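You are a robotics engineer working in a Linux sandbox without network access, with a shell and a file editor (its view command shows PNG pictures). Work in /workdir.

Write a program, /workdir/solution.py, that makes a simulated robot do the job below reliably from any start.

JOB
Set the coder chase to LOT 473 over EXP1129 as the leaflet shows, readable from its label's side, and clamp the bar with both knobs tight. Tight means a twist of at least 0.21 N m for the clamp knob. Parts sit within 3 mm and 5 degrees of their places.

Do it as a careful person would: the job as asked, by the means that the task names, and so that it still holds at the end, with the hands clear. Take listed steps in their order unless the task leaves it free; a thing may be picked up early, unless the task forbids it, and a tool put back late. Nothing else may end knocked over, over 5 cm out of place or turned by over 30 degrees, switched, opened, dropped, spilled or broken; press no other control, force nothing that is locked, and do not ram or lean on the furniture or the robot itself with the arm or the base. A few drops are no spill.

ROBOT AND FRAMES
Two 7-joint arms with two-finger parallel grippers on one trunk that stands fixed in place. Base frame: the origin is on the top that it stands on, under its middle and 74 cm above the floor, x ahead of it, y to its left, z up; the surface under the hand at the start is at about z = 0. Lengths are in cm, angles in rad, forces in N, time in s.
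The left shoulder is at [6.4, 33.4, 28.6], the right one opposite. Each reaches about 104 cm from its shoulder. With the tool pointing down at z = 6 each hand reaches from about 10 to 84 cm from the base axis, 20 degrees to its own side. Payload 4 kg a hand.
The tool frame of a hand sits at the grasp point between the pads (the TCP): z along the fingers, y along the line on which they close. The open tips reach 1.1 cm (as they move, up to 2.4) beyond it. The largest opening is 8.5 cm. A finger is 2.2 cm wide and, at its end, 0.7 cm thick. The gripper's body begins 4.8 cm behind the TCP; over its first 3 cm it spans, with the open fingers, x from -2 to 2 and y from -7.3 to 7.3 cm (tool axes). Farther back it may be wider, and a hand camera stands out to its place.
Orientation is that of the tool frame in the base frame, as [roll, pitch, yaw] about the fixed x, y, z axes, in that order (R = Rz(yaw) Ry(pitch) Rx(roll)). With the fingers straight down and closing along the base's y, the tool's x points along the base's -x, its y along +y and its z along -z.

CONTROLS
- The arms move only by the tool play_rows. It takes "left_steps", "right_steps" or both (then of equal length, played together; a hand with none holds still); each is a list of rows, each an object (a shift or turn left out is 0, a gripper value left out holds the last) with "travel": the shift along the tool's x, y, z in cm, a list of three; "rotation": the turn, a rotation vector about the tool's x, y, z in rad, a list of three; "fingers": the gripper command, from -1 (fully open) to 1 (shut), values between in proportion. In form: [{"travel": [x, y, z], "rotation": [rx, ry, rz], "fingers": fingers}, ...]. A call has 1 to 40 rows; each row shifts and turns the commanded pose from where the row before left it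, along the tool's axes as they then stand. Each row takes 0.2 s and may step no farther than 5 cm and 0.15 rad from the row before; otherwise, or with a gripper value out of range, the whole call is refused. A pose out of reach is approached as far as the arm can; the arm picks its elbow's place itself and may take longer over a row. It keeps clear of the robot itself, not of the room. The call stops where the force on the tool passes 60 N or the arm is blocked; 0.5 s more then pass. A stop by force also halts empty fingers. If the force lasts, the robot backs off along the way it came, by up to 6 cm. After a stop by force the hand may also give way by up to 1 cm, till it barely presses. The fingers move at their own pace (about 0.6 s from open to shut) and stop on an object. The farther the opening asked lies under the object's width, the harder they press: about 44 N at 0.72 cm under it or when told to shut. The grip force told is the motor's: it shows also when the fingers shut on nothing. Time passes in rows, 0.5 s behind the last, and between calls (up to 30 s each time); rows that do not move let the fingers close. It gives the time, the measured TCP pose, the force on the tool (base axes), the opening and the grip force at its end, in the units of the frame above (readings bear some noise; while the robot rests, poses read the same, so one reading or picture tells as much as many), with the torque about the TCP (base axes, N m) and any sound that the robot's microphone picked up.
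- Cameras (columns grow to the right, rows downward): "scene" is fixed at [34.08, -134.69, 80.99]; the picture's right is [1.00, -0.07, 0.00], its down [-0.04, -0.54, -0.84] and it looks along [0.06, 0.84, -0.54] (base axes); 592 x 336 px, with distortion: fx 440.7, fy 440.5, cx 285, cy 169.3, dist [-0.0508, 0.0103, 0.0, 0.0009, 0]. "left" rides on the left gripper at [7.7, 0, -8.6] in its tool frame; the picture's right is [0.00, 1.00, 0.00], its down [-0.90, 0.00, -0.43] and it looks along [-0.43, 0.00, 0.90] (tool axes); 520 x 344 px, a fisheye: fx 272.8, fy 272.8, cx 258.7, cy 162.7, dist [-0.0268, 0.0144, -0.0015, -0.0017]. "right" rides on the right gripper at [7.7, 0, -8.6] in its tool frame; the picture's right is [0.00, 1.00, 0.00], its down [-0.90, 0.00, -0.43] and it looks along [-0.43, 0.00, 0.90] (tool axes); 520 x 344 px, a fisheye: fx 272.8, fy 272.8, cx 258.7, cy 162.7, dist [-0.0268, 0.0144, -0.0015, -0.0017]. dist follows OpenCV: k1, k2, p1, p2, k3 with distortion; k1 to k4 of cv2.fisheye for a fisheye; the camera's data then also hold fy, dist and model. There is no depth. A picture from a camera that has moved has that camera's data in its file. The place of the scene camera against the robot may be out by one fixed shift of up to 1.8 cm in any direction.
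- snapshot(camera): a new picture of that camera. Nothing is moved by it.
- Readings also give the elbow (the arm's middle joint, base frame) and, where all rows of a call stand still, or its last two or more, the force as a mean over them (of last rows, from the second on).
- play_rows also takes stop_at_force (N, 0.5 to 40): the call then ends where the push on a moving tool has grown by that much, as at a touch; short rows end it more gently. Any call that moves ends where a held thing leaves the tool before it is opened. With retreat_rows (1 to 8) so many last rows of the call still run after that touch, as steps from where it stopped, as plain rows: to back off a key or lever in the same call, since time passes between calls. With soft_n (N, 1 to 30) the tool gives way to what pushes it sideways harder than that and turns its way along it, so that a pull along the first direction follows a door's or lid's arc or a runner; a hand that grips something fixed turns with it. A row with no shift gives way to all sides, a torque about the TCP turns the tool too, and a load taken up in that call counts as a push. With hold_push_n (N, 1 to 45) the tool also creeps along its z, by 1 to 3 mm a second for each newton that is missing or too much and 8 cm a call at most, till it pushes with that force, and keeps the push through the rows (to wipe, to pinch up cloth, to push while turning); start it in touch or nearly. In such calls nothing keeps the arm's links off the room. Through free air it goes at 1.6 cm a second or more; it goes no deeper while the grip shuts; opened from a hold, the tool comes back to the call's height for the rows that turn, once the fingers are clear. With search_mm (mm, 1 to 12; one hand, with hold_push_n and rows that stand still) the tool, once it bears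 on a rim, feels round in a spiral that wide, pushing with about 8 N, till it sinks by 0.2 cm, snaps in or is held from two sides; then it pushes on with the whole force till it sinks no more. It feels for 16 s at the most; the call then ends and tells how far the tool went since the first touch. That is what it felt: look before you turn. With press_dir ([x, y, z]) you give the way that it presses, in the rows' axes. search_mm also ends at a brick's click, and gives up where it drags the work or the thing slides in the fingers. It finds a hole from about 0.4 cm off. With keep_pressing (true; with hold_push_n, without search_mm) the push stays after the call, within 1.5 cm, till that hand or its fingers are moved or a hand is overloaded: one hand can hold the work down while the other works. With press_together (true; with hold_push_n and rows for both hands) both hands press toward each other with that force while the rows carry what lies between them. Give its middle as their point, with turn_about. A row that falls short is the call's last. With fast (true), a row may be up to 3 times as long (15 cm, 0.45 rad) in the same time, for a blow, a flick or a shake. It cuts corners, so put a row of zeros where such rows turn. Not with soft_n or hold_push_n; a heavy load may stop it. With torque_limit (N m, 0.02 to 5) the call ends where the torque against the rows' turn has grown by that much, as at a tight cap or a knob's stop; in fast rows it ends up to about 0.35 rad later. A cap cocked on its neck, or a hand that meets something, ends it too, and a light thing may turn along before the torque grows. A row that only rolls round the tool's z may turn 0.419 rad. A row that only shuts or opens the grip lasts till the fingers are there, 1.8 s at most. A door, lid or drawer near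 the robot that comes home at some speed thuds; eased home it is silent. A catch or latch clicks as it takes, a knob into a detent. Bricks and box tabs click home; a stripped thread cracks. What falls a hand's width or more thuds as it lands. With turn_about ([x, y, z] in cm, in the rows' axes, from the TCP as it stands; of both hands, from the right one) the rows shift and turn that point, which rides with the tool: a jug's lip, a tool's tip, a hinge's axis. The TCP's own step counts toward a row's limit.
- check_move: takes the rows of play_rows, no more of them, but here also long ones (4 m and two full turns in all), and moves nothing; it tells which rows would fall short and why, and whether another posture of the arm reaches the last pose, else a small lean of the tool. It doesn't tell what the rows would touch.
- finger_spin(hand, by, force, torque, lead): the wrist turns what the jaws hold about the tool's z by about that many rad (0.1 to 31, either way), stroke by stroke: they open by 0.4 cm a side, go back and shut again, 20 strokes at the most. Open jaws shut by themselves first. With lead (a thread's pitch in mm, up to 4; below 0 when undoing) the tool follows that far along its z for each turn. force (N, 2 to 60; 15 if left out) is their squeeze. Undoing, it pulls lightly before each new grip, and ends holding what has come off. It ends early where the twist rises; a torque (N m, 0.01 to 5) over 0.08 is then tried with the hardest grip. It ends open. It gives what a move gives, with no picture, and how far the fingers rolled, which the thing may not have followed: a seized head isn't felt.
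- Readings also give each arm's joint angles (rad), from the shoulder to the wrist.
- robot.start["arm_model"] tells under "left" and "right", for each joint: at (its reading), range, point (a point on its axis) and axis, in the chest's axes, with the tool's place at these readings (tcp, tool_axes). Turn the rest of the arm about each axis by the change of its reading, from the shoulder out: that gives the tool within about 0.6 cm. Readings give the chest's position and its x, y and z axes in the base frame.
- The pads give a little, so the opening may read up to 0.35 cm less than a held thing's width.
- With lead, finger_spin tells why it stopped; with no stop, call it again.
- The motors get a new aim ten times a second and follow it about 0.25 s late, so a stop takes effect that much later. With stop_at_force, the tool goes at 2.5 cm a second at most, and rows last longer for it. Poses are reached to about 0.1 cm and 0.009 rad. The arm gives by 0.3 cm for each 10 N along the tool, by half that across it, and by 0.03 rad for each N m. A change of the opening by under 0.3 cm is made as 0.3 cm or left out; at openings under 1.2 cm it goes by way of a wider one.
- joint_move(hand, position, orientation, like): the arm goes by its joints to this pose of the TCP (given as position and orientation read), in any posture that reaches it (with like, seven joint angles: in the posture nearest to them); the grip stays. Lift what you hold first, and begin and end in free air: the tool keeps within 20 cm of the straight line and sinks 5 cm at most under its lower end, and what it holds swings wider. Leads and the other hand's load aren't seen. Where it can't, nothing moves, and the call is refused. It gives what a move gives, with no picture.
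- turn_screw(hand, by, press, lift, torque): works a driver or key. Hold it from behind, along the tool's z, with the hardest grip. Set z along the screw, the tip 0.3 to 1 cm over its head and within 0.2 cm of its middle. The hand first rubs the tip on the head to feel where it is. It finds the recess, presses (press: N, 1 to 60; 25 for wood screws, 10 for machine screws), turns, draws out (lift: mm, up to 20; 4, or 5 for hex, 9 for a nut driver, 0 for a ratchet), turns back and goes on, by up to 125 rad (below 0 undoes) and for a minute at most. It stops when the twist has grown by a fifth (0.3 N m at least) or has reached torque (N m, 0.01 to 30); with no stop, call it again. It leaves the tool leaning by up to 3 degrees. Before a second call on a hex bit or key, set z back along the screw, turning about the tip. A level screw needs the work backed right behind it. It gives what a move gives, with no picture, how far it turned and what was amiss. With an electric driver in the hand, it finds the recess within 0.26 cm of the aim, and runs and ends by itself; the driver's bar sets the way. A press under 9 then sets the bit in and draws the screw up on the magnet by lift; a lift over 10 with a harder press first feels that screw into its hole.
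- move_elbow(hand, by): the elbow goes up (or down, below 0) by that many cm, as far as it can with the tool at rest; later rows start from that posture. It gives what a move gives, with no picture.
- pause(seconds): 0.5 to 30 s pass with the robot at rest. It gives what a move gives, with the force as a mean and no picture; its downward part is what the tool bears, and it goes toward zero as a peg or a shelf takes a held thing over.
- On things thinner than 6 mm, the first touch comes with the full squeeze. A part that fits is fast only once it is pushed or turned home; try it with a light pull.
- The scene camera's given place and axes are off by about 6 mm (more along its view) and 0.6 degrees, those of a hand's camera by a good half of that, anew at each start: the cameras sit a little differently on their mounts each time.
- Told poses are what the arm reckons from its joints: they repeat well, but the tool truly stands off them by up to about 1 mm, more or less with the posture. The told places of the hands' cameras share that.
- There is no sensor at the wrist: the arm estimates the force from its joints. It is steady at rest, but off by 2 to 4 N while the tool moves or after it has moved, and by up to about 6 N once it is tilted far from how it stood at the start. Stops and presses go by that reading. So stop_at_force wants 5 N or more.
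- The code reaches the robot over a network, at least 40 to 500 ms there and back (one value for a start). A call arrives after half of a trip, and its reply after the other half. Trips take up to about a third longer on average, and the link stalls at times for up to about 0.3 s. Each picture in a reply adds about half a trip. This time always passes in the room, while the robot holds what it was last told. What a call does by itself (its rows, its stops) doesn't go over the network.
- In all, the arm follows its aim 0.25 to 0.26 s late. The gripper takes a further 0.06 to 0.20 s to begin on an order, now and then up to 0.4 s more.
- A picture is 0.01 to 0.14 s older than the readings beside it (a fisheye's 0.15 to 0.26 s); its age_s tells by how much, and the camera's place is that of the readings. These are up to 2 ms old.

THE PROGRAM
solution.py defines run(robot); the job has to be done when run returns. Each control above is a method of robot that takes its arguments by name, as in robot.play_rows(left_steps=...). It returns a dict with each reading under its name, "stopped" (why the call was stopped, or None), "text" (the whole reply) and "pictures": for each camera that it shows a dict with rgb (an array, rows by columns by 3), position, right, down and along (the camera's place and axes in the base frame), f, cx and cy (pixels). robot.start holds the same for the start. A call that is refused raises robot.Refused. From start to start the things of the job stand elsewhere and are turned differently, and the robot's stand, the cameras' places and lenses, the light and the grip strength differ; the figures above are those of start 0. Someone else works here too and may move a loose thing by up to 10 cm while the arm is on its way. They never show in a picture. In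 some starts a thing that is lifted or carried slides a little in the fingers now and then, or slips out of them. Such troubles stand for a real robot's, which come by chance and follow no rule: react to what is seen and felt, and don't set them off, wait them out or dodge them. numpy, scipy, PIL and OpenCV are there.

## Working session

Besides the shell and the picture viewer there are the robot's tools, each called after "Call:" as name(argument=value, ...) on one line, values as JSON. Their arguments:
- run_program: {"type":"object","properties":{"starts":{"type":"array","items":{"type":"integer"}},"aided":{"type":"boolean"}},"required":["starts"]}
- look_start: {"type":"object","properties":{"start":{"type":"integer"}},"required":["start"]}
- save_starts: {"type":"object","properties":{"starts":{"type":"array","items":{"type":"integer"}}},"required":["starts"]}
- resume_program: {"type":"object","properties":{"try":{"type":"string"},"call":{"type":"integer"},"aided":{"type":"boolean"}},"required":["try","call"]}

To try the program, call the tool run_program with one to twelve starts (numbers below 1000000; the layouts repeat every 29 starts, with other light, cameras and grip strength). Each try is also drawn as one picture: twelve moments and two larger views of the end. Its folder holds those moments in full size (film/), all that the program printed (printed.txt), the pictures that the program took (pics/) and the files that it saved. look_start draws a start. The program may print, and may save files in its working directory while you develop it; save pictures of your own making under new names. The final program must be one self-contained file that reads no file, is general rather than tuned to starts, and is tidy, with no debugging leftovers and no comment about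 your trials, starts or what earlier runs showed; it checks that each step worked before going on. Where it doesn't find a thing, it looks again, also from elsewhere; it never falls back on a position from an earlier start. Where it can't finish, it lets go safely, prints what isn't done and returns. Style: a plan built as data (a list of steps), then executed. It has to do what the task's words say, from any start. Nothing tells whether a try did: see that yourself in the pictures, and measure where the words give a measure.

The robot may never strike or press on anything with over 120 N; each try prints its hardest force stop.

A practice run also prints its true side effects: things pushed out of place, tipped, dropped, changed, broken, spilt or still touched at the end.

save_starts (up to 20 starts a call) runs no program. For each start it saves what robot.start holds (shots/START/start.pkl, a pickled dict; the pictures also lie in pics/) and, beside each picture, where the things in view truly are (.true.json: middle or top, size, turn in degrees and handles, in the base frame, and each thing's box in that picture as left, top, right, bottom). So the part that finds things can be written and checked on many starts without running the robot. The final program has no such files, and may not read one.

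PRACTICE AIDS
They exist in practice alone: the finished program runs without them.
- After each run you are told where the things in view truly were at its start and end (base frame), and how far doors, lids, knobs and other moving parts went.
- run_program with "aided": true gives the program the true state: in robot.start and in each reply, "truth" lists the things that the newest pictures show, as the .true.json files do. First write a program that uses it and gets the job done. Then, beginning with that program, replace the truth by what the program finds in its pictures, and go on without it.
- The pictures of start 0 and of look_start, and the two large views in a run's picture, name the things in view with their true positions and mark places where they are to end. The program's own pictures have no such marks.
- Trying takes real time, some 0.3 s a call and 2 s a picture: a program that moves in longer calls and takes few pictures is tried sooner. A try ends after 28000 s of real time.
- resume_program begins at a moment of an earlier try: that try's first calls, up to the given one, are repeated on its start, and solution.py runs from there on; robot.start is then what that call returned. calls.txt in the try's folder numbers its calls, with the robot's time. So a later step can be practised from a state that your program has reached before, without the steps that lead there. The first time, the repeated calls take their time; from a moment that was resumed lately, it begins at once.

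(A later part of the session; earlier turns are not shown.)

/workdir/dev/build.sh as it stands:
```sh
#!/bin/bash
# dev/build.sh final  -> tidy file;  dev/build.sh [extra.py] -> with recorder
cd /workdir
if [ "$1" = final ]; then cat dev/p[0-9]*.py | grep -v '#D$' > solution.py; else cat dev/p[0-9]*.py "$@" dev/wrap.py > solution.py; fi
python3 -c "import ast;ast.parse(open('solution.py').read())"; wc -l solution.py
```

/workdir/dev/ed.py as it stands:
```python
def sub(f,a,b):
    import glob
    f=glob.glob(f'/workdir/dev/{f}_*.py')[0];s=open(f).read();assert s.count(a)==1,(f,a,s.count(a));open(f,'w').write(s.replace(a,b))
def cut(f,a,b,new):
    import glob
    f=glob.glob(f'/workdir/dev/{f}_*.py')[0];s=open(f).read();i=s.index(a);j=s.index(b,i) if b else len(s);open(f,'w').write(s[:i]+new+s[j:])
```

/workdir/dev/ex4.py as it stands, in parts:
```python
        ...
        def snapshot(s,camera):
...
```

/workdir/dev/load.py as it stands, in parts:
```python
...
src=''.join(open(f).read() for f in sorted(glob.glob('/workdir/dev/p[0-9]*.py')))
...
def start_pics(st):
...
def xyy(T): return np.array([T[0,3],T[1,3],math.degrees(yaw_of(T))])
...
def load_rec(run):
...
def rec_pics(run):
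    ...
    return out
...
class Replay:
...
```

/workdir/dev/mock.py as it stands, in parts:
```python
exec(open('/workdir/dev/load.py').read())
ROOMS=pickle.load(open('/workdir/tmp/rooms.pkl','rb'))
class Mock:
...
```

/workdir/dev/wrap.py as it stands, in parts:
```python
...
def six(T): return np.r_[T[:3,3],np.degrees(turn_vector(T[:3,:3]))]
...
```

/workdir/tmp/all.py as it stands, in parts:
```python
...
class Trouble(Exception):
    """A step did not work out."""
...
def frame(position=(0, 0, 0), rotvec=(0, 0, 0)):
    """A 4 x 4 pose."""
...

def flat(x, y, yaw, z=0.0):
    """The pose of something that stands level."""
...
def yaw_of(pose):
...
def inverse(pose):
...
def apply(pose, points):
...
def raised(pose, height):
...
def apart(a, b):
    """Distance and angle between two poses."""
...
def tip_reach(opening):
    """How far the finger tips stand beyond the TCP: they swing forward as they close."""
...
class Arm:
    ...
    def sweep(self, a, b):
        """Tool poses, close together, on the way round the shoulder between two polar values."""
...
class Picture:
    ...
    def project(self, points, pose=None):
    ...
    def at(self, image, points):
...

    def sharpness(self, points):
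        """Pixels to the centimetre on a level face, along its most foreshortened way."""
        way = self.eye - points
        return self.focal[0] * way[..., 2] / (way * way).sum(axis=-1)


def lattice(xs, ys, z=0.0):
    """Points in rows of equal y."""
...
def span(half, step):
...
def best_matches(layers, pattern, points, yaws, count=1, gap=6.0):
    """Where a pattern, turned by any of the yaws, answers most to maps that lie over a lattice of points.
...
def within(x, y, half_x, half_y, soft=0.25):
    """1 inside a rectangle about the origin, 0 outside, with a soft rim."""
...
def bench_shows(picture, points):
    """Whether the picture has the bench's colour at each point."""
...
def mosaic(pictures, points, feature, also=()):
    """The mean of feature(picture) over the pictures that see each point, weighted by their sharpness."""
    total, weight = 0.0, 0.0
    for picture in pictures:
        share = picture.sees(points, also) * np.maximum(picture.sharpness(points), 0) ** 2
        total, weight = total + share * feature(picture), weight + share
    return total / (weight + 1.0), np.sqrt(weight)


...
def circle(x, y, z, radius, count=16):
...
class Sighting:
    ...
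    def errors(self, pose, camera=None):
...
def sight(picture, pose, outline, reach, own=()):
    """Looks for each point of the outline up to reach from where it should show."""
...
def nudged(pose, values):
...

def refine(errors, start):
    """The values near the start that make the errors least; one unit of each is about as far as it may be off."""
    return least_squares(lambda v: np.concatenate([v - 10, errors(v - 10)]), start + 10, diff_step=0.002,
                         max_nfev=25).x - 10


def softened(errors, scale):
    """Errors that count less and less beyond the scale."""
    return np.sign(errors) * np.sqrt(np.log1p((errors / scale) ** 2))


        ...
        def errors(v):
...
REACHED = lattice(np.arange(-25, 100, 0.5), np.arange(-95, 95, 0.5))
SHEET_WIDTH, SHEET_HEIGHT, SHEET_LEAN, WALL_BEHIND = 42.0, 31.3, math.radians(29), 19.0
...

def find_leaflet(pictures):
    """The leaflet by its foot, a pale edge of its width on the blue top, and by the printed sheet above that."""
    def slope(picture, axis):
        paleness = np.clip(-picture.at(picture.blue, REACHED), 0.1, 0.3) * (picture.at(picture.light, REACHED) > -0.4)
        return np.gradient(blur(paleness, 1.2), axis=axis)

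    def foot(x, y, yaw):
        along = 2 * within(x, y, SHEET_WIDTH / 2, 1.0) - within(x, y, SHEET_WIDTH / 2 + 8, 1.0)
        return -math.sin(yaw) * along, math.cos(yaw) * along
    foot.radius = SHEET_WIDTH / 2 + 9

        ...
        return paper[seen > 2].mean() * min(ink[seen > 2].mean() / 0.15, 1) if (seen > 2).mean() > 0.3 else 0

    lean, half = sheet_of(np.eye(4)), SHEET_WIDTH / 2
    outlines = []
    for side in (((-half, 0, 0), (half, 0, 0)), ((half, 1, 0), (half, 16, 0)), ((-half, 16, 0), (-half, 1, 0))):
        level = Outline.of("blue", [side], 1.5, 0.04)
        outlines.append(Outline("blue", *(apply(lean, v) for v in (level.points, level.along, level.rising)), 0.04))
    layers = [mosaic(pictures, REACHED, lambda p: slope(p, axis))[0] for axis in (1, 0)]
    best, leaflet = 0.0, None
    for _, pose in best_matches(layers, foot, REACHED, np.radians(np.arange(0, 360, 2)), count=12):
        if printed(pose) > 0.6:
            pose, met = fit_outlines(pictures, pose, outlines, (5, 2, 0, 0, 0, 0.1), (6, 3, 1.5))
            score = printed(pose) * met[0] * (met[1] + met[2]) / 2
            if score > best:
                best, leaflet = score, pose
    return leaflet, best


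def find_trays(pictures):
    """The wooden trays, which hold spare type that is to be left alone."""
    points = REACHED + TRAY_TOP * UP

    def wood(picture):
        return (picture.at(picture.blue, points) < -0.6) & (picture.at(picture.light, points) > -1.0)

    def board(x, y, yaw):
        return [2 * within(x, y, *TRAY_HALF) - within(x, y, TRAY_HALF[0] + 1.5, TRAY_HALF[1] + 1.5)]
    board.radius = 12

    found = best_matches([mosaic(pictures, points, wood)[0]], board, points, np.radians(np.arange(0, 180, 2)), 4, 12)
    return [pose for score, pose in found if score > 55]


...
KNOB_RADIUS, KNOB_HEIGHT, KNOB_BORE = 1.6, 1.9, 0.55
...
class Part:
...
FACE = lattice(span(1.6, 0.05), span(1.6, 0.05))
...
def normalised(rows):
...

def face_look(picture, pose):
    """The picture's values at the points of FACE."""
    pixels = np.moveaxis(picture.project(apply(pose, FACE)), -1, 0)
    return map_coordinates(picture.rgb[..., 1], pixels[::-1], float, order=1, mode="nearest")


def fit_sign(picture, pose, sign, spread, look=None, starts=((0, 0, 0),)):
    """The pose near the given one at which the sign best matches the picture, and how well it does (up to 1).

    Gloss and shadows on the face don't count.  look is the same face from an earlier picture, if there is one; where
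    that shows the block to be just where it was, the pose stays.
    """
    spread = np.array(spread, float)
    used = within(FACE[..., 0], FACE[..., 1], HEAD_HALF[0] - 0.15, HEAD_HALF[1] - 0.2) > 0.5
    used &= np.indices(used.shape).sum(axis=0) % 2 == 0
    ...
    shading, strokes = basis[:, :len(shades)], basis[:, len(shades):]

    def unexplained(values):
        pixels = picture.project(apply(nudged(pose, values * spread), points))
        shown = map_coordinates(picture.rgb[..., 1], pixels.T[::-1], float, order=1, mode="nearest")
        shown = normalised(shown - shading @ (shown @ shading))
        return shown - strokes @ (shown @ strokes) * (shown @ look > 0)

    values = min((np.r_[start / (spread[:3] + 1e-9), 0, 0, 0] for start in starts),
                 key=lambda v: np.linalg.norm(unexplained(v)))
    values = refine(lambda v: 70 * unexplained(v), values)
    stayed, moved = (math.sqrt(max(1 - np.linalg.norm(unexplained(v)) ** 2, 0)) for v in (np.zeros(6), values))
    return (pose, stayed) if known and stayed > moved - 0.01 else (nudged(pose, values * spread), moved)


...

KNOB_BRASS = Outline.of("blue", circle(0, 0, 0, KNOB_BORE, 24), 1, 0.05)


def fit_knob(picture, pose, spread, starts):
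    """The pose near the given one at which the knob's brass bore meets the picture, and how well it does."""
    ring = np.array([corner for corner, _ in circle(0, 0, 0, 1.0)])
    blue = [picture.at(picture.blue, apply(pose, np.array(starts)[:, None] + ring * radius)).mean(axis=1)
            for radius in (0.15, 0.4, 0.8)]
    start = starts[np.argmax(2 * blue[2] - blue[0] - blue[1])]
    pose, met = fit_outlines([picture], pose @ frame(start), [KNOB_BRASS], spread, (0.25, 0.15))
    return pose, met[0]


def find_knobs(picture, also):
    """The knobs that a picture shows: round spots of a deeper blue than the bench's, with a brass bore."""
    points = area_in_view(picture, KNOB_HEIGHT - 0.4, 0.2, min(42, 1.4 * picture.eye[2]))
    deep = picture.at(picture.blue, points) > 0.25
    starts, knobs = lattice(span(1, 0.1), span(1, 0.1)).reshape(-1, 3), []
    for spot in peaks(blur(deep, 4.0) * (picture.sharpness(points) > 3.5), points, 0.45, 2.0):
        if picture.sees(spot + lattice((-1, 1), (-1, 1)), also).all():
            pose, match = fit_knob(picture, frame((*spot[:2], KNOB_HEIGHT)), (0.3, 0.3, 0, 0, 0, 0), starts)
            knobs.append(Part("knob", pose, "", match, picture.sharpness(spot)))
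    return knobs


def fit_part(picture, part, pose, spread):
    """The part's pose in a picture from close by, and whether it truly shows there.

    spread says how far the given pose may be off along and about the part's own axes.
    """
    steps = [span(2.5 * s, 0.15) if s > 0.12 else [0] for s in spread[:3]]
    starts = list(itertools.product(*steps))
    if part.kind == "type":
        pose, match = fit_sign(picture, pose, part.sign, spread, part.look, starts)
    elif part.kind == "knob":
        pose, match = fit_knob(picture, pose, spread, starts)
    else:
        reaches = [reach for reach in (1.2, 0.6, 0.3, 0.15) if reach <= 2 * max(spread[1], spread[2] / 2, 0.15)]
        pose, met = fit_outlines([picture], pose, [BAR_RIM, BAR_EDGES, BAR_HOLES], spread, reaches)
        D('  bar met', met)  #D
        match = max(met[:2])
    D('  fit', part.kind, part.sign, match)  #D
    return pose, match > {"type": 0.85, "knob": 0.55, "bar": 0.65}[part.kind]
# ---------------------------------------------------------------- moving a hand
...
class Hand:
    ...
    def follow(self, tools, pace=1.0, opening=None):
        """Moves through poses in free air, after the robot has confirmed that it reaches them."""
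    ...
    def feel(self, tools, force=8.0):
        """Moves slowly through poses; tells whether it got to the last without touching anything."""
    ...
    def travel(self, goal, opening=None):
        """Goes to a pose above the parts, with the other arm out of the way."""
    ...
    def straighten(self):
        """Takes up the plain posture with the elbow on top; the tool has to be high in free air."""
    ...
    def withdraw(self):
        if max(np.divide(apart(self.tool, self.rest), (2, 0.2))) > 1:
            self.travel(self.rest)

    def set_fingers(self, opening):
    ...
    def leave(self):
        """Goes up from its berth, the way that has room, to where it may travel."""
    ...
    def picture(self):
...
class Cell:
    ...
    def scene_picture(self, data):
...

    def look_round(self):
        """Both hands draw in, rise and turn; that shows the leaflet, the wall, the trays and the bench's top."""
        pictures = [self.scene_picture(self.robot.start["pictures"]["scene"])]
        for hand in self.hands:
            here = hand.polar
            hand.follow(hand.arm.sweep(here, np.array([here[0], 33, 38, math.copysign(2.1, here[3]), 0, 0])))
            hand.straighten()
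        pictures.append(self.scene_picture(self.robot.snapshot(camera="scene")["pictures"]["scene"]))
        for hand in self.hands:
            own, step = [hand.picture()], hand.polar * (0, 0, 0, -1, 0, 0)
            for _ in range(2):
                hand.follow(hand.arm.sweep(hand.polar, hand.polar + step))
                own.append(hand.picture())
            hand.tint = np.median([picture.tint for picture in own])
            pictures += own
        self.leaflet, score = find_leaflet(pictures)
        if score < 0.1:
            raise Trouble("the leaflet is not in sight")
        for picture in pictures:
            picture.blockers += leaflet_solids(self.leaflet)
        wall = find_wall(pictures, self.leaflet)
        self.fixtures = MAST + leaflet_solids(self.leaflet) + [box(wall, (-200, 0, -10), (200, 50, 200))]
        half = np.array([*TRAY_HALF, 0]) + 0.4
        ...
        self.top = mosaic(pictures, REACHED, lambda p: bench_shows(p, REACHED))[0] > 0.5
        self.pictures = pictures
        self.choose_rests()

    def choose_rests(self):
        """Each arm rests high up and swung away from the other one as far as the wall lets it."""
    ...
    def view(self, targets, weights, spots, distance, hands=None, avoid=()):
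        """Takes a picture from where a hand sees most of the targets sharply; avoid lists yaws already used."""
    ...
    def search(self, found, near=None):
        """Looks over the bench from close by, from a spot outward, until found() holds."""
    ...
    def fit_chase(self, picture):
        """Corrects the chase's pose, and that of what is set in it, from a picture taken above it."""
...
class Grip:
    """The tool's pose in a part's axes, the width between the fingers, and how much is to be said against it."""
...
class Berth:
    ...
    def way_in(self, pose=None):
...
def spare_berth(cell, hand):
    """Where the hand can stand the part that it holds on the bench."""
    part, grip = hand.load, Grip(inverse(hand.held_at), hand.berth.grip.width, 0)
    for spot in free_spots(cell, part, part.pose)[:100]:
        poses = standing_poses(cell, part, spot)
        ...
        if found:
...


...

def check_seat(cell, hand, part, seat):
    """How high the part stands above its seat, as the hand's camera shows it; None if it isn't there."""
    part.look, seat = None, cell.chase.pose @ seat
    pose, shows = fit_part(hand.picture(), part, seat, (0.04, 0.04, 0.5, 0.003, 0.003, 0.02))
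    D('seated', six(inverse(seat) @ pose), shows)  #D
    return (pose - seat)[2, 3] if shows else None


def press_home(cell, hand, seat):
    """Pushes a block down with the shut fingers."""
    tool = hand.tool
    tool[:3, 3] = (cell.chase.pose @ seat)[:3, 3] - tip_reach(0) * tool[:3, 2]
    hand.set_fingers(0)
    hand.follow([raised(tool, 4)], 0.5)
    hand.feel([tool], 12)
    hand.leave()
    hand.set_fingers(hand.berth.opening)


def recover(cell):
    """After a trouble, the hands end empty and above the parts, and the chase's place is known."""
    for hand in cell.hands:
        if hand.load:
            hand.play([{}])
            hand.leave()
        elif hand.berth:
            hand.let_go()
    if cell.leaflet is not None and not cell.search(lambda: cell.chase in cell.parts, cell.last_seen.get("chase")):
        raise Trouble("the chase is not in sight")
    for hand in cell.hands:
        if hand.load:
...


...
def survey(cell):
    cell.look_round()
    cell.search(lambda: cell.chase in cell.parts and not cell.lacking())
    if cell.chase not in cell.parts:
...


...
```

View /workdir/tmp/a.png

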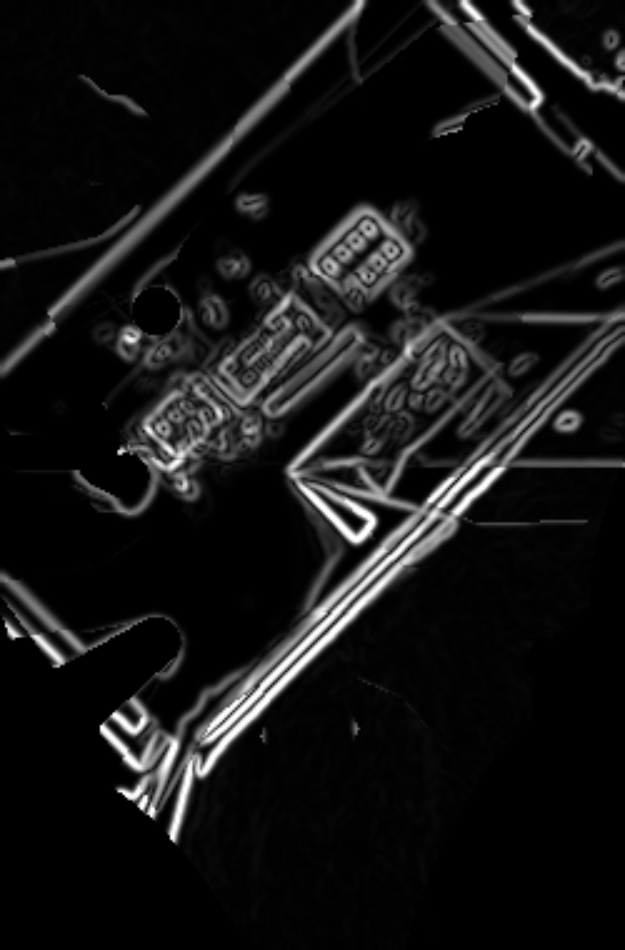

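```bash
cd /workdir; dev/lg 019_start14 150 | grep -v posture | sed -n '/does not sit/,$p' | head -36; echo; dev/lg 019_start24 150 | grep -v posture | sed -n '/^===== 3/,/^===== 4/p'; grep -h posture runs/019_*/log.txt | awk '{print $NF}' | sort -n | tail -5;  grep -c "joint_move" runs/019_*/log.txt; grep -c "move_elbow" runs/019_*/log.txt
```

```text
TROUBLE the knob does not sit on its stud
take right the knob [-0.168,0.128,0,0,0,0] [69.307,-39.538,1.9,60.0] 0.542 5.0 [0,0,1.132,180.0,0,0]
feel [-0.017,0.036,0.022,-0.206,0.114,0.413] [-2.0,-0.7,-1.4]
gripped 3.04 23.0
  fit knob  1.0
held [0.06,0.055,0.021,0.092,0.219,0.463]
  fit knob  1.0
load [0,0,0.017,0,0,0]
chase fit [-0.171,-0.066,0,-0.002,0.009,0.158] [0,1.0,0]
# 479 play_rows {'stop_at_force': 8.0} stopped in row 2  737.6
feel [0.08,0.002,-1.772,-0.048,0.171,0.301] [-1.2,0.2,-0.9]
searched [0.179,0.128,-1.331,0.193,-0.115,0.071] [('stopped',None),('time',755.0),('the right tool went since the first touch',[0.13,0.08,0])]
  fit knob  0.958
load [0,0,0.531,0,0,0]
chase fit [0,-0.023,0.001,0,0,-0.01] [0,1.0,0]
# 486 play_rows {'stop_at_force': 8.0} stopped in row 1  759.6
feel [0.043,0.034,-2.042,-0.161,0,0.004] [-0.6,-1.1,-0.3]
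searched [0.159,0.145,-1.751,-0.047,-0.287,0.175] [('stopped',None),('time',776.8),('the right tool went since the first touch',[0.14,0.12,0])]
  fit knob  1.0
load [0,0,0.095,0,0,0]
chase fit [0,0.007,0.003,0,0.003,0.094] [0,0.952,0]
# 493 play_rows {'stop_at_force': 8.0} stopped in row 1  781.3
feel [0.033,0.078,-2.032,0.068,0.169,-0.187] [0.2,0.3,0.4]
searched [0.082,0.177,-1.742,0.125,0.283,0.042] [('stopped',None),('time',798.5),('the right tool went since the first touch',[0.04,-0.02,0])]
TROUBLE the knob does not go into its place
TROUBLE there is no room to put the knob down
TROUBLE there is no room to put the knob down
TROUBLE there is no room to put the knob down
TROUBLE there is no room to put the knob down
TROUBLE there is no room to put the knob down
TROUBLE there is no room to put the knob down
real 894 cpu 109

===== 3 set T in line 1 148.6 call 85
take right the type T [0.352,0.051,0,0,0,0.503] [38.416,-20.906,3.8,21.391] 0.979 4.0 [0,-0.366,1.52,-122.501,-122.501,-9.821]
feel [-0.041,-0.028,-0.037,0.099,0.172,-0.048] [1.0,-0.2,3.0]
gripped 0 21.2
TROUBLE the type T was not gripped
forget the type T [38.416,-20.906,3.8,21.391]
forget the type T [38.416,-20.906,3.8,21.391]
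TROUBLE the type T is not where it was
take right the type T [-0.018,0.039,0,0,0,-0.068] [34.505,-12.827,3.8,23.206] 0.974 4.0 [0,-0.366,1.52,-122.501,-122.501,-9.821]
feel [-0.091,0.021,0.056,0.17,0.287,0.215] [1.4,0.1,1.4]
gripped 2.04 30.1
held [0.069,-0.007,0.014,0,0,0]
load [0,0,0,0,0,0]
chase fit [-0.091,0.025,-0.016,-0.002,0.001,-0.093] [0.969,1.0,0]
feel [-0.022,0.071,-0.021,0.051,0.186,0.159] [-0.2,2.2,2.7]
seated [0.022,-0.028,0.079,0.018,-0.003,-0.113] True
===== 4 set 4 in line 1 189.1 call 121
14.996
16.371
16.749
17.488
23.255
runs/019_start13/log.txt:0
runs/019_start14/log.txt:3
runs/019_start21/log.txt:2
runs/019_start24/log.txt:4
runs/019_start13/log.txt:0
runs/019_start14/log.txt:20
runs/019_start21/log.txt:22
runs/019_start24/log.txt:25
```

```bash
cd /workdir; for r in 14 21 24; do grep -A2 posture runs/019_start$r/log.txt | grep -v "^--" | awk '/^posture/{p=($NF>10)} p' | grep "posture\|joint_move" | cut -c1-120; echo; done; cat tmp/post.py
```

```text
posture left [0.906, 0.447, -0.836] [1.5, 0.319, 0.0] 10.725
posture right [-1.234, 0.517, -1.162] [-0.398, 0.256, -0.0] 16.371
posture left [0.272, 0.578, -0.838] [0.858, 0.422, 0.0] 13.395

posture left [-0.513, 0.4, -0.983] [0.265, 0.23, 0.0] 11.969
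posture left [0.731, 0.578, -0.805] [1.293, 0.433, 0.0] 12.977
posture right [0.38, 0.716, -0.979] [1.006, 0.489, -0.0] 17.488

posture left [1.801, -0.429, 1.382] [-0.062, 0.044, 0.0] 16.749
# 4 joint_move {'hand': 'left'}  10.7
posture right [0.298, 0.859, -1.19] [1.011, 0.498, -0.0] 23.255
posture right [0.641, 0.607, -0.723] [1.137, 0.485, -0.0] 12.136
posture right [0.703, 1.04, -0.822] [1.086, 0.878, -0.0] 14.996
posture right [-0.396, 0.36, 1.21] [-1.201, 0.228, -0.0] 10.718
posture left [0.637, 0.375, -0.923] [1.348, 0.234, 0.0] 10.513
posture left [-0.094, 0.344, -1.08] [0.78, 0.166, 0.0] 11.156
posture left [-0.368, 0.374, 1.265] [-1.201, 0.224, 0.0] 11.516
# 249 joint_move {'hand': 'left'}  388.2
posture right [1.208, 0.717, -0.654] [1.604, 0.614, -0.0] 11.523
posture right [-0.4, 0.356, 1.187] [-1.195, 0.229, -0.0] 10.531
posture left [1.014, 0.744, -0.71] [1.434, 0.623, 0.0] 12.506
posture left [0.398, 0.393, -0.979] [1.176, 0.226, 0.0] 11.735

exec(open('/workdir/dev/load.py').read())
st,rec=load_rec(sys.argv[1]);h=sys.argv[2];A=Arm(h,st);lo,hi=int(sys.argv[3]),int(sys.argv[4]);prev=None
for i,(k,a,r) in enumerate(rec,1):
    if lo<=i<=hi and k not in('check_move','snapshot') and isinstance(r,dict):
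        q=np.array(r[h+'_joint angles']);T=tool_from(r,h);p,e,_,_=A.posture(T[None])
        if prev is None or np.abs(q-prev).max()>.25 or k!='play_rows': print(i,k[:10],len(a.get(h+'_steps',[])),T[:3,3].round(0),q[[0,1,2,4,6]],'plain',p[0][[0,1,6]],'elbow off',np.linalg.norm(e[0]-r[h+'_elbow']).round(1),[l for l in r['text'].split('\n') if 'elbow' in l and '_elbow' not in l][:1] if k=='move_elbow' else '')
        prev=q
```

```bash
cd /workdir; cat > tmp/e.py <<'E'
exec(open('/workdir/dev/ed.py').read())
sub('p4',"along = 2 * within(x, y, SHEET_WIDTH / 2, 1.0) - within(x, y, SHEET_WIDTH / 2 + 8, 1.0)","along = 3 * within(x, y, SHEET_WIDTH / 2, 1.0) - 2 * within(x, y, SHEET_WIDTH / 2 + 8, 1.0)")
sub('p4',"count=12)","count=40)")
E
python3 tmp/e.py; cat > tmp/a.py <<'E'
exec(open('/workdir/dev/load.py').read())
def D(*a): pass
import os
ROOMS=pickle.load(open('/workdir/tmp/rooms.pkl','rb'))
s=src[src.index('def find_leaflet'):src.index('def find_trays')]
s=s.replace("    for _, pose in best_matches(","    for RANK, (_, pose) in enumerate(best_matches(").replace("count=40):","count=40)):").replace("best, leaflet = score, pose","best, leaflet = score, pose;print('   rank',RANK,round(score,2),end='')")
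exec(s)
for r in sorted(glob.glob('/workdir/runs/*/rec.pkl')):
    r=r.split('/')[-2]
    try: P=rec_pics(r)
    except Exception as e: continue
    st,_=load_rec(r);P=list(P.values())[:7]
    if len(P)<7 or P[0].name!='scene' or [p.name for p in P[1:]]!=['left']*3+['right']*3: continue
    P=start_pics(st)[:0]+[p for p in start_pics(st) if p.name=='scene']+P
    t=time.time();L,sc=find_leaflet(P);print(' ',r,xyy(L)-xyy(ROOMS[int(r.split('start')[1])%29][0]),round(sc,2),round(time.time()-t,1))
E
python3 tmp/a.py
```

```text
   rank 1 0.02   rank 2 0.03   rank 11 0.26  010_start20 [-0.38  0.17 -1.38] 0.26 7.8
   rank 1 0.02   rank 3 0.04   rank 10 0.25  011_start20 [-0.4   0.16 -1.45] 0.25 8.1
   rank 6 0.55  011_start3 [ 0.08 -0.33 -0.98] 0.55 8.4
   rank 1 0.02   rank 2 0.04   rank 10 0.27  012_start20 [-0.36  0.16 -1.31] 0.27 8.2
   rank 1 0.06   rank 2 0.07   rank 9 0.75  012_start24 [ 0.38  0.03 -0.1 ] 0.75 7.3
   rank 1 0.02   rank 2 0.04   rank 10 0.26  013_start20 [-0.39  0.16 -1.46] 0.26 8.1
   rank 1 0.04   rank 2 0.06   rank 9 0.75  016_start24 [ 0.38  0.04 -0.11] 0.75 7.5
   rank 2 0.47  016_start5 [0.16 0.29 0.55] 0.47 7.0
   rank 13 0.05   rank 17 0.59  018_start21 [-0.61 -0.48  0.58] 0.59 7.2
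   rank 0 0.02   rank 2 0.52  018_start5 [0.04 0.24 0.14] 0.52 7.6
   rank 3 0.0   rank 9 0.0   rank 19 0.5  019_start13 [-0.19  0.51 -0.56] 0.5 6.8
   rank 3 0.05   rank 5 0.05   rank 6 0.34  019_start14 [ 0.59 -0.53  0.07] 0.34 7.3
   rank 13 0.05   rank 17 0.57  019_start21 [-0.6  -0.48  0.66] 0.57 6.6
   rank 0 0.0   rank 1 0.04   rank 9 0.75  019_start24 [ 0.38  0.04 -0.13] 0.75 7.2
```

```bash
cd /workdir; cat > tmp/e.py <<'E'
exec(open('/workdir/dev/ed.py').read())
sub('p4',"""        return -math.sin(yaw) * along, math.cos(yaw) * along
    foot.radius = SHEET_WIDTH / 2 + 9""","""        beside = within(np.abs(x) - SHEET_WIDTH / 2 - 5, y - 5, 3, 3) - 0.5 * within(x, y - 4, SHEET_WIDTH / 2, 2)
        return -math.sin(yaw) * along, math.cos(yaw) * along, 0.04 * beside
    foot.radius = SHEET_WIDTH / 2 + 10""")
sub('p4',"""    best, leaflet = 0.0, None
""","""    layers.append(mosaic(pictures, REACHED, lambda p: bench_shows(p, REACHED))[0] > 0.15)
    best, leaflet = 0.0, None
""")
sub('p4',"count=40)","count=30)")
E
python3 tmp/e.py; sed -i 's/count=40/count=30/g' tmp/a.py; python3 tmp/a.py; cp tmp/a.py tmp/leaf.py
```

```text
   rank 1 0.24   rank 10 0.25  010_start20 [-0.61  0.12 -2.12] 0.25 10.1
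   rank 1 0.23   rank 10 0.23  011_start20 [-0.63  0.15 -2.16] 0.23 10.3
   rank 0 0.55  011_start3 [ 0.08 -0.32 -0.99] 0.55 9.1
   rank 1 0.23   rank 10 0.25  012_start20 [-0.62  0.12 -2.14] 0.25 10.3
   rank 0 0.75  012_start24 [ 0.38  0.04 -0.1 ] 0.75 9.2
   rank 1 0.23   rank 11 0.25  013_start20 [-0.62  0.12 -2.14] 0.25 10.0
   rank 0 0.75  016_start24 [ 0.38  0.04 -0.11] 0.75 9.4
   rank 0 0.47   rank 3 0.5  016_start5 [-0.04  0.32 -0.11] 0.5 10.3
   rank 0 0.05   rank 1 0.59   rank 21 0.62  018_start21 [-0.65 -0.51  0.76] 0.62 10.0
   rank 0 0.5  018_start5 [0.05 0.27 0.12] 0.5 9.4
   rank 0 0.5  019_start13 [-0.19  0.51 -0.56] 0.5 8.5
   rank 0 0.34   rank 6 0.47  019_start14 [ 1.57 -1.58  2.24] 0.47 8.9
   rank 0 0.06   rank 1 0.57   rank 20 0.62  019_start21 [-0.65 -0.52  0.84] 0.62 9.5
   rank 0 0.75  019_start24 [ 0.38  0.04 -0.13] 0.75 8.8
```

```bash
cd /workdir; cat > tmp/a.py <<'E'
exec(open('/workdir/dev/load.py').read())
def D(*a): pass
_fk=fit_knob
def fit_knob(picture,pose,spread,starts):
    p,m=_fk(picture,pose,spread,starts)
    ring=np.array([c for c,_ in circle(0,0,0,1.0,24)])
    prof=[picture.at(picture.blue,apply(p,ring[None]*r)) for r in (0.15,0.3,0.4,0.5,0.6,0.75,0.9,1.05)]
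    s=sight(picture,p,KNOB_BRASS,0.2);e=s.errors(p)
    d=np.linalg.norm(picture.eye-p[:3,3])
    print(f'{m:.2f} d{d:.0f} sh{picture.sharpness(p[:3,3]):.0f} dr {-e.mean()*d/picture.focal[0] if len(e) else 0:.2f} n{len(e)}',np.array([x.mean() for x in prof]),'min ring',np.percentile(prof[6],15).round(2))
    return p,m
for r in ('019_start14','019_start24'):
    print(r)
    R=Replay(r)
    try: exec(open('/workdir/tmp/leafold.py').read()) if 0 else None
    except: pass
    P=rec_pics(r);L=open(f'/workdir/runs/{r}/log.txt').read().split('\n');n=None
    for l in L:
        if l.startswith('#') and 'snap' in l: n=int(l.split()[1])
        if l.startswith(('take right the knob','take left the knob','forget the knob','new knob')):
            v=eval(l[l.rindex('['):l.rindex(']')+1]) if l.startswith(('forget','new')) else eval(l[l.index('] [')+2:l.index(']',l.index('] [')+2)+1])
            p=P[n];pose=flat(v[0],v[1],0,v[2]);print(l[:6],end=' ')
            fit_knob(p,pose,(0.3,0.3,0,0,0,0),lattice(span(1,.1),span(1,.1)).reshape(-1,3))
E
python3 tmp/a.py
```

```text
019_start14
new kn 0.50 d36 sh7 dr 0.00 n13 [-0.56 -0.29 -0.08  0.14  0.34  0.59  0.72  0.74] min ring 0.6
new kn 0.25 d37 sh6 dr -0.01 n12 [-0.59 -0.22 -0.01  0.19  0.36  0.59  0.73  0.76] min ring 0.66
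take l 0.96 d19 sh13 dr -0.05 n24 [-0.83 -0.98 -0.72 -0.19  0.32  0.67  0.73  0.72] min ring 0.68
forget 0.75 d19 sh13 dr -0.06 n24 [-1.22 -1.22 -0.83 -0.26  0.29  0.71  0.77  0.77] min ring 0.73
take r 0.54 d19 sh13 dr -0.05 n16 [-0.9  -0.93 -0.55 -0.16  0.22  0.49  0.52  0.52] min ring 0.48
019_start24
new kn 0.96 d47 sh4 dr -0.01 n24 [-0.24 -0.06  0.08  0.21  0.35  0.54  0.66  0.7 ] min ring 0.55
new kn 0.88 d32 sh8 dr -0.07 n24 [-0.49 -0.34 -0.12  0.15  0.41  0.69  0.8   0.8 ] min ring 0.75
take l 0.83 d19 sh13 dr -0.02 n24 [-0.74 -1.   -0.75 -0.28  0.22  0.61  0.67  0.66] min ring 0.64
forget 0.83 d19 sh13 dr -0.04 n24 [-1.21 -1.17 -0.8  -0.24  0.33  0.79  0.88  0.87] min ring 0.87
take l 1.00 d20 sh13 dr -0.01 n24 [-0.81 -1.11 -0.82 -0.37  0.12  0.51  0.56  0.56] min ring 0.53
take l 0.71 d19 sh13 dr -0.05 n24 [-0.99 -1.12 -0.77 -0.29  0.2   0.56  0.6   0.6 ] min ring 0.58
take l 1.00 d19 sh13 dr -0.01 n24 [-0.71 -1.01 -0.75 -0.31  0.2   0.56  0.61  0.61] min ring 0.58
take l 0.79 d19 sh13 dr -0.03 n24 [-0.88 -1.12 -0.79 -0.32  0.2   0.55  0.6   0.59] min ring 0.57
take l 1.00 d19 sh13 dr -0.01 n24 [-0.72 -1.04 -0.79 -0.33  0.18  0.55  0.61  0.61] min ring 0.59
take l 1.00 d19 sh13 dr -0.01 n24 [-0.79 -1.05 -0.77 -0.31  0.2   0.56  0.6   0.6 ] min ring 0.58
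take l 0.92 d19 sh13 dr -0.03 n24 [-0.81 -1.03 -0.76 -0.3   0.22  0.56  0.61  0.6 ] min ring 0.58
```

```bash
cd /workdir; cat > tmp/e.py <<'E'
exec(open('/workdir/dev/ed.py').read())
cut('p5','KNOB_BRASS = ','def find_knobs','''def fit_knob(picture, pose, spread, starts):
    """The pose near the given one at which the knob's brass bore best matches the picture, and how well it does."""
    spread, points = np.array(spread, float), FACE[::2, ::2].reshape(-1, 3)
    points = points[np.linalg.norm(points, axis=1) < 1.05]
    look = normalised(np.clip(np.linalg.norm(points, axis=1) - KNOB_BORE, -0.15, 0.15))

    def unexplained(values):
        return normalised(np.clip(picture.exactly(picture.blue, apply(nudged(pose, values * spread), points)),
                                  -0.3, 0.5)) - look

    values = best_fit(unexplained, spread, starts, 25)
    return nudged(pose, values * spread), 1 - np.linalg.norm(unexplained(values)) ** 2 / 2


''')
sub('p3','''    def sharpness(self''','''    def exactly(self, image, points):
        """Like at, but smooth down to the least shift of the points."""
        return map_coordinates(image, np.moveaxis(self.project(points), -1, 0)[::-1], float, order=1, mode="nearest")

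    def sharpness(self''')
cut('p3','def refine(','def softened','''def best_fit(errors, spread, starts, weight):
    """The six values that make the errors least, sought from the best of some shifts; each counts in its spread."""
    start = min((np.r_[shift / (spread[:3] + 1e-9), 0, 0, 0] for shift in starts),
                key=lambda values: np.linalg.norm(errors(values)))
    return least_squares(lambda v: np.concatenate([v - 10, weight * errors(v - 10)]), start + 10, diff_step=0.002,
                         max_nfev=25).x - 10


''')
cut('p5','def face_look','def fit_sign','''def face_look(picture, pose, points=FACE):
    """The picture's values at points on a block's top."""
    return picture.exactly(picture.rgb[..., 1], apply(pose, points))


''')
cut('p5','''        pixels = picture.project(apply(nudged(pose, values * spread), points))
        shown = map''','''        shown = normalised(shown - shading''','''        shown = face_look(picture, nudged(pose, values * spread), points)
''')
cut('p5','''    values = min((np.r_[start / (spread''','''    stayed, moved''','''    values = best_fit(unexplained, spread, starts, 70)
''')
sub('p5','"knob": 0.55','"knob": 0.8')
sub('p5','''            knobs.append(Part("knob", pose, "", match, picture.sharpness(spot)))
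    return knobs''','''            knobs.append(Part("knob", pose, "", match, picture.sharpness(spot)))
    return [knob for knob in knobs if knob.match > 0.6]''')
sub('p5','lattice(span(1, 0.1), span(1, 0.1)).reshape(-1, 3), []','lattice(span(1, 0.2), span(1, 0.2)).reshape(-1, 3), []')
E
python3 tmp/e.py; cat > tmp/a.py <<'E'
exec(open('/workdir/dev/load.py').read())
def D(*a): pass
for r in ('019_start14','019_start24','019_start21','018_start5'):
    print(r)
    P=rec_pics(r);L=open(f'/workdir/runs/{r}/log.txt').read().split('\n');n=None;k=0
    for l in L:
        if l.startswith('#') and 'snap' in l: n=int(l.split()[1])
        if l.startswith(('take right the knob','take left the knob','forget the knob','new knob')) and k<5:
            v=eval(l[l.rindex('['):l.rindex(']')+1]) if l.startswith(('forget','new')) else eval(l[l.index('] [')+2:l.index(']',l.index('] [')+2)+1])
            p=P[n];pose=flat(v[0],v[1],0,v[2]);k+=1
            q,m=fit_knob(p,pose,(0.3,0.3,0,0,0,0),lattice(span(1,.2),span(1,.2)).reshape(-1,3));print(l[:6],round(m,2),q[:2,3]-v[:2],end='; ')
            if l[0]=='t':
                p=P[n+5];q,m=fit_knob(p,pose,(0.3,0.3,0,0,0,0),lattice(span(1,.2),span(1,.2)).reshape(-1,3));print('held',round(m,2),q[:2,3]-v[:2],end='; ')
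            print()
E
python3 tmp/a.py
```

```text
019_start14
new kn 0.96 [ 0.21 -0.08]; 
new kn 0.93 [ 0.07 -0.13]; 
take l 0.98 [0.84 0.02]; held 0.92 [ 0.74 -0.16]; 
forget 0.98 [ 0.88 -0.27]; 
take r 0.99 [-0.16  0.14]; held 0.96 [-0.05  0.21]; 
019_start24
new kn 0.93 [0.04 0.03]; 
new kn 0.96 [-0.08 -0.06]; 
take l 0.98 [0.06 0.01]; held 0.91 [-0.16 -0.03]; 
forget 0.98 [ 0.14 -0.  ]; 
take l 0.97 [0.03 0.06]; held 0.92 [-0.08 -0.07]; 
019_start21
new kn 0.97 [0.2  0.18]; 
new kn 0.93 [0.09 0.14]; 
take l 0.99 [-0.02 -0.26]; held 0.94 [-0.15 -0.44]; 
forget 0.98 [ 0.14 -0.28]; 
take l 0.98 [-0.25  0.17]; held 0.9 [-0.36  0.41]; 
018_start5
new kn 0.88 [ 0.03 -0.03]; 
new kn 0.95 [0.01 0.01]; 
take r 0.99 [0.26 0.34]; held 0.97 [0.41 0.39]; 
take l 0.98 [0.12 0.2 ]; held 0.96 [0.1  0.26]; 
take r 0.98 [ 0.42 -0.05]; held 0.97 [ 0.56 -0.11]; 
```

```bash
cd /workdir; cat > tmp/e.py <<'E'
exec(open('/workdir/dev/ed.py').read())
cut('p7','    def look_round','        for picture in pictures:\n            picture.blockers += leaflet','''    def look_round(self):
        """Both hands draw in, rise and turn; that shows the leaflet, the wall, the trays and the bench's top."""
        pictures = self.pictures or [self.scene_picture(self.robot.start["pictures"]["scene"])]
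        height, spin = (46, 1.1) if len(pictures) // 7 % 2 else (38, 2.1)
        for hand in self.hands:
            here = hand.polar
            hand.follow(hand.arm.sweep(here, np.array([here[0], 33, height, math.copysign(spin, here[3]), 0, 0])))
            hand.straighten()
        pictures.append(self.scene_picture(self.robot.snapshot(camera="scene")["pictures"]["scene"]))
        for hand in self.hands:
            own, step = [hand.picture()], hand.polar * (0, 0, 0, -1, 0, 0)
            for _ in range(2):
                hand.follow(hand.arm.sweep(hand.polar, hand.polar + step))
                own.append(hand.picture())
            hand.tint = np.median([picture.tint for picture in own])
            pictures += own
        self.pictures, self.leaflet = pictures, find_leaflet(pictures)
        if self.leaflet is None:
            raise Trouble("the leaflet is not in sight")
''')
sub('p7','''        self.pictures = pictures
        self.choose_rests()''','''        self.choose_rests()''')
sub('p4','best, leaflet = 0.0, None','best, leaflet = 0.1, None')
sub('p4','    return leaflet, best','''    D('leaflet', best)  #D
    return leaflet''')
sub('p9','''    cell.look_round()
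    cell.search(''','''    if cell.leaflet is None:
        cell.look_round()
    cell.search(''')
cut('p9','def check_seat','def recover','''def check_seat(cell, hand, part, seat):
    """How high the part stands above its seat; None if it shows there neither from the hand's place nor from another."""
    def seen_in(picture):
        place = cell.chase.pose @ seat
        pose, shows = fit_part(picture, part, place, (0.04, 0.04, 0.5, 0.003, 0.003, 0.02))
        D('seated', six(inverse(place) @ pose), shows)  #D
        return (pose - place)[2, 3] if shows else None

    part.look = None
    height = seen_in(hand.picture())
    if height is None:
        spot = (cell.chase.pose @ seat)[None, :3, 3]
        picture = cell.view(spot, np.ones(1), spot, 21, [hand], [yaw_of(hand.tool)])
        cell.fit_chase(picture)
        height = seen_in(picture)
    return height


def press_home(cell, hand, seat):
    """Pushes a block down with the shut fingers."""
    tool = hand.berth.way_in()[0]
    hand.travel(tool, 0)
    tool = frame((cell.chase.pose @ seat - tool)[:3, 3] - tip_reach(0) * tool[:3, 2]) @ tool
    hand.follow([raised(tool, 4)], 0.5)
    hand.feel([tool], 12)
    hand.leave()
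    hand.set_fingers(hand.berth.opening)


''')
sub('p8','part, grip = hand.load, Grip(inverse(hand.held_at), hand.berth.grip.width, 0)','part, grip = hand.load, hand.berth.grip')
sub('p6','''        if max(np.divide(apart(self.tool, self.rest)''','''        if self.rest is not None and max(np.divide(apart(self.tool, self.rest)''')
E
python3 tmp/e.py; dev/build.sh
```

```text
1949 solution.py
```

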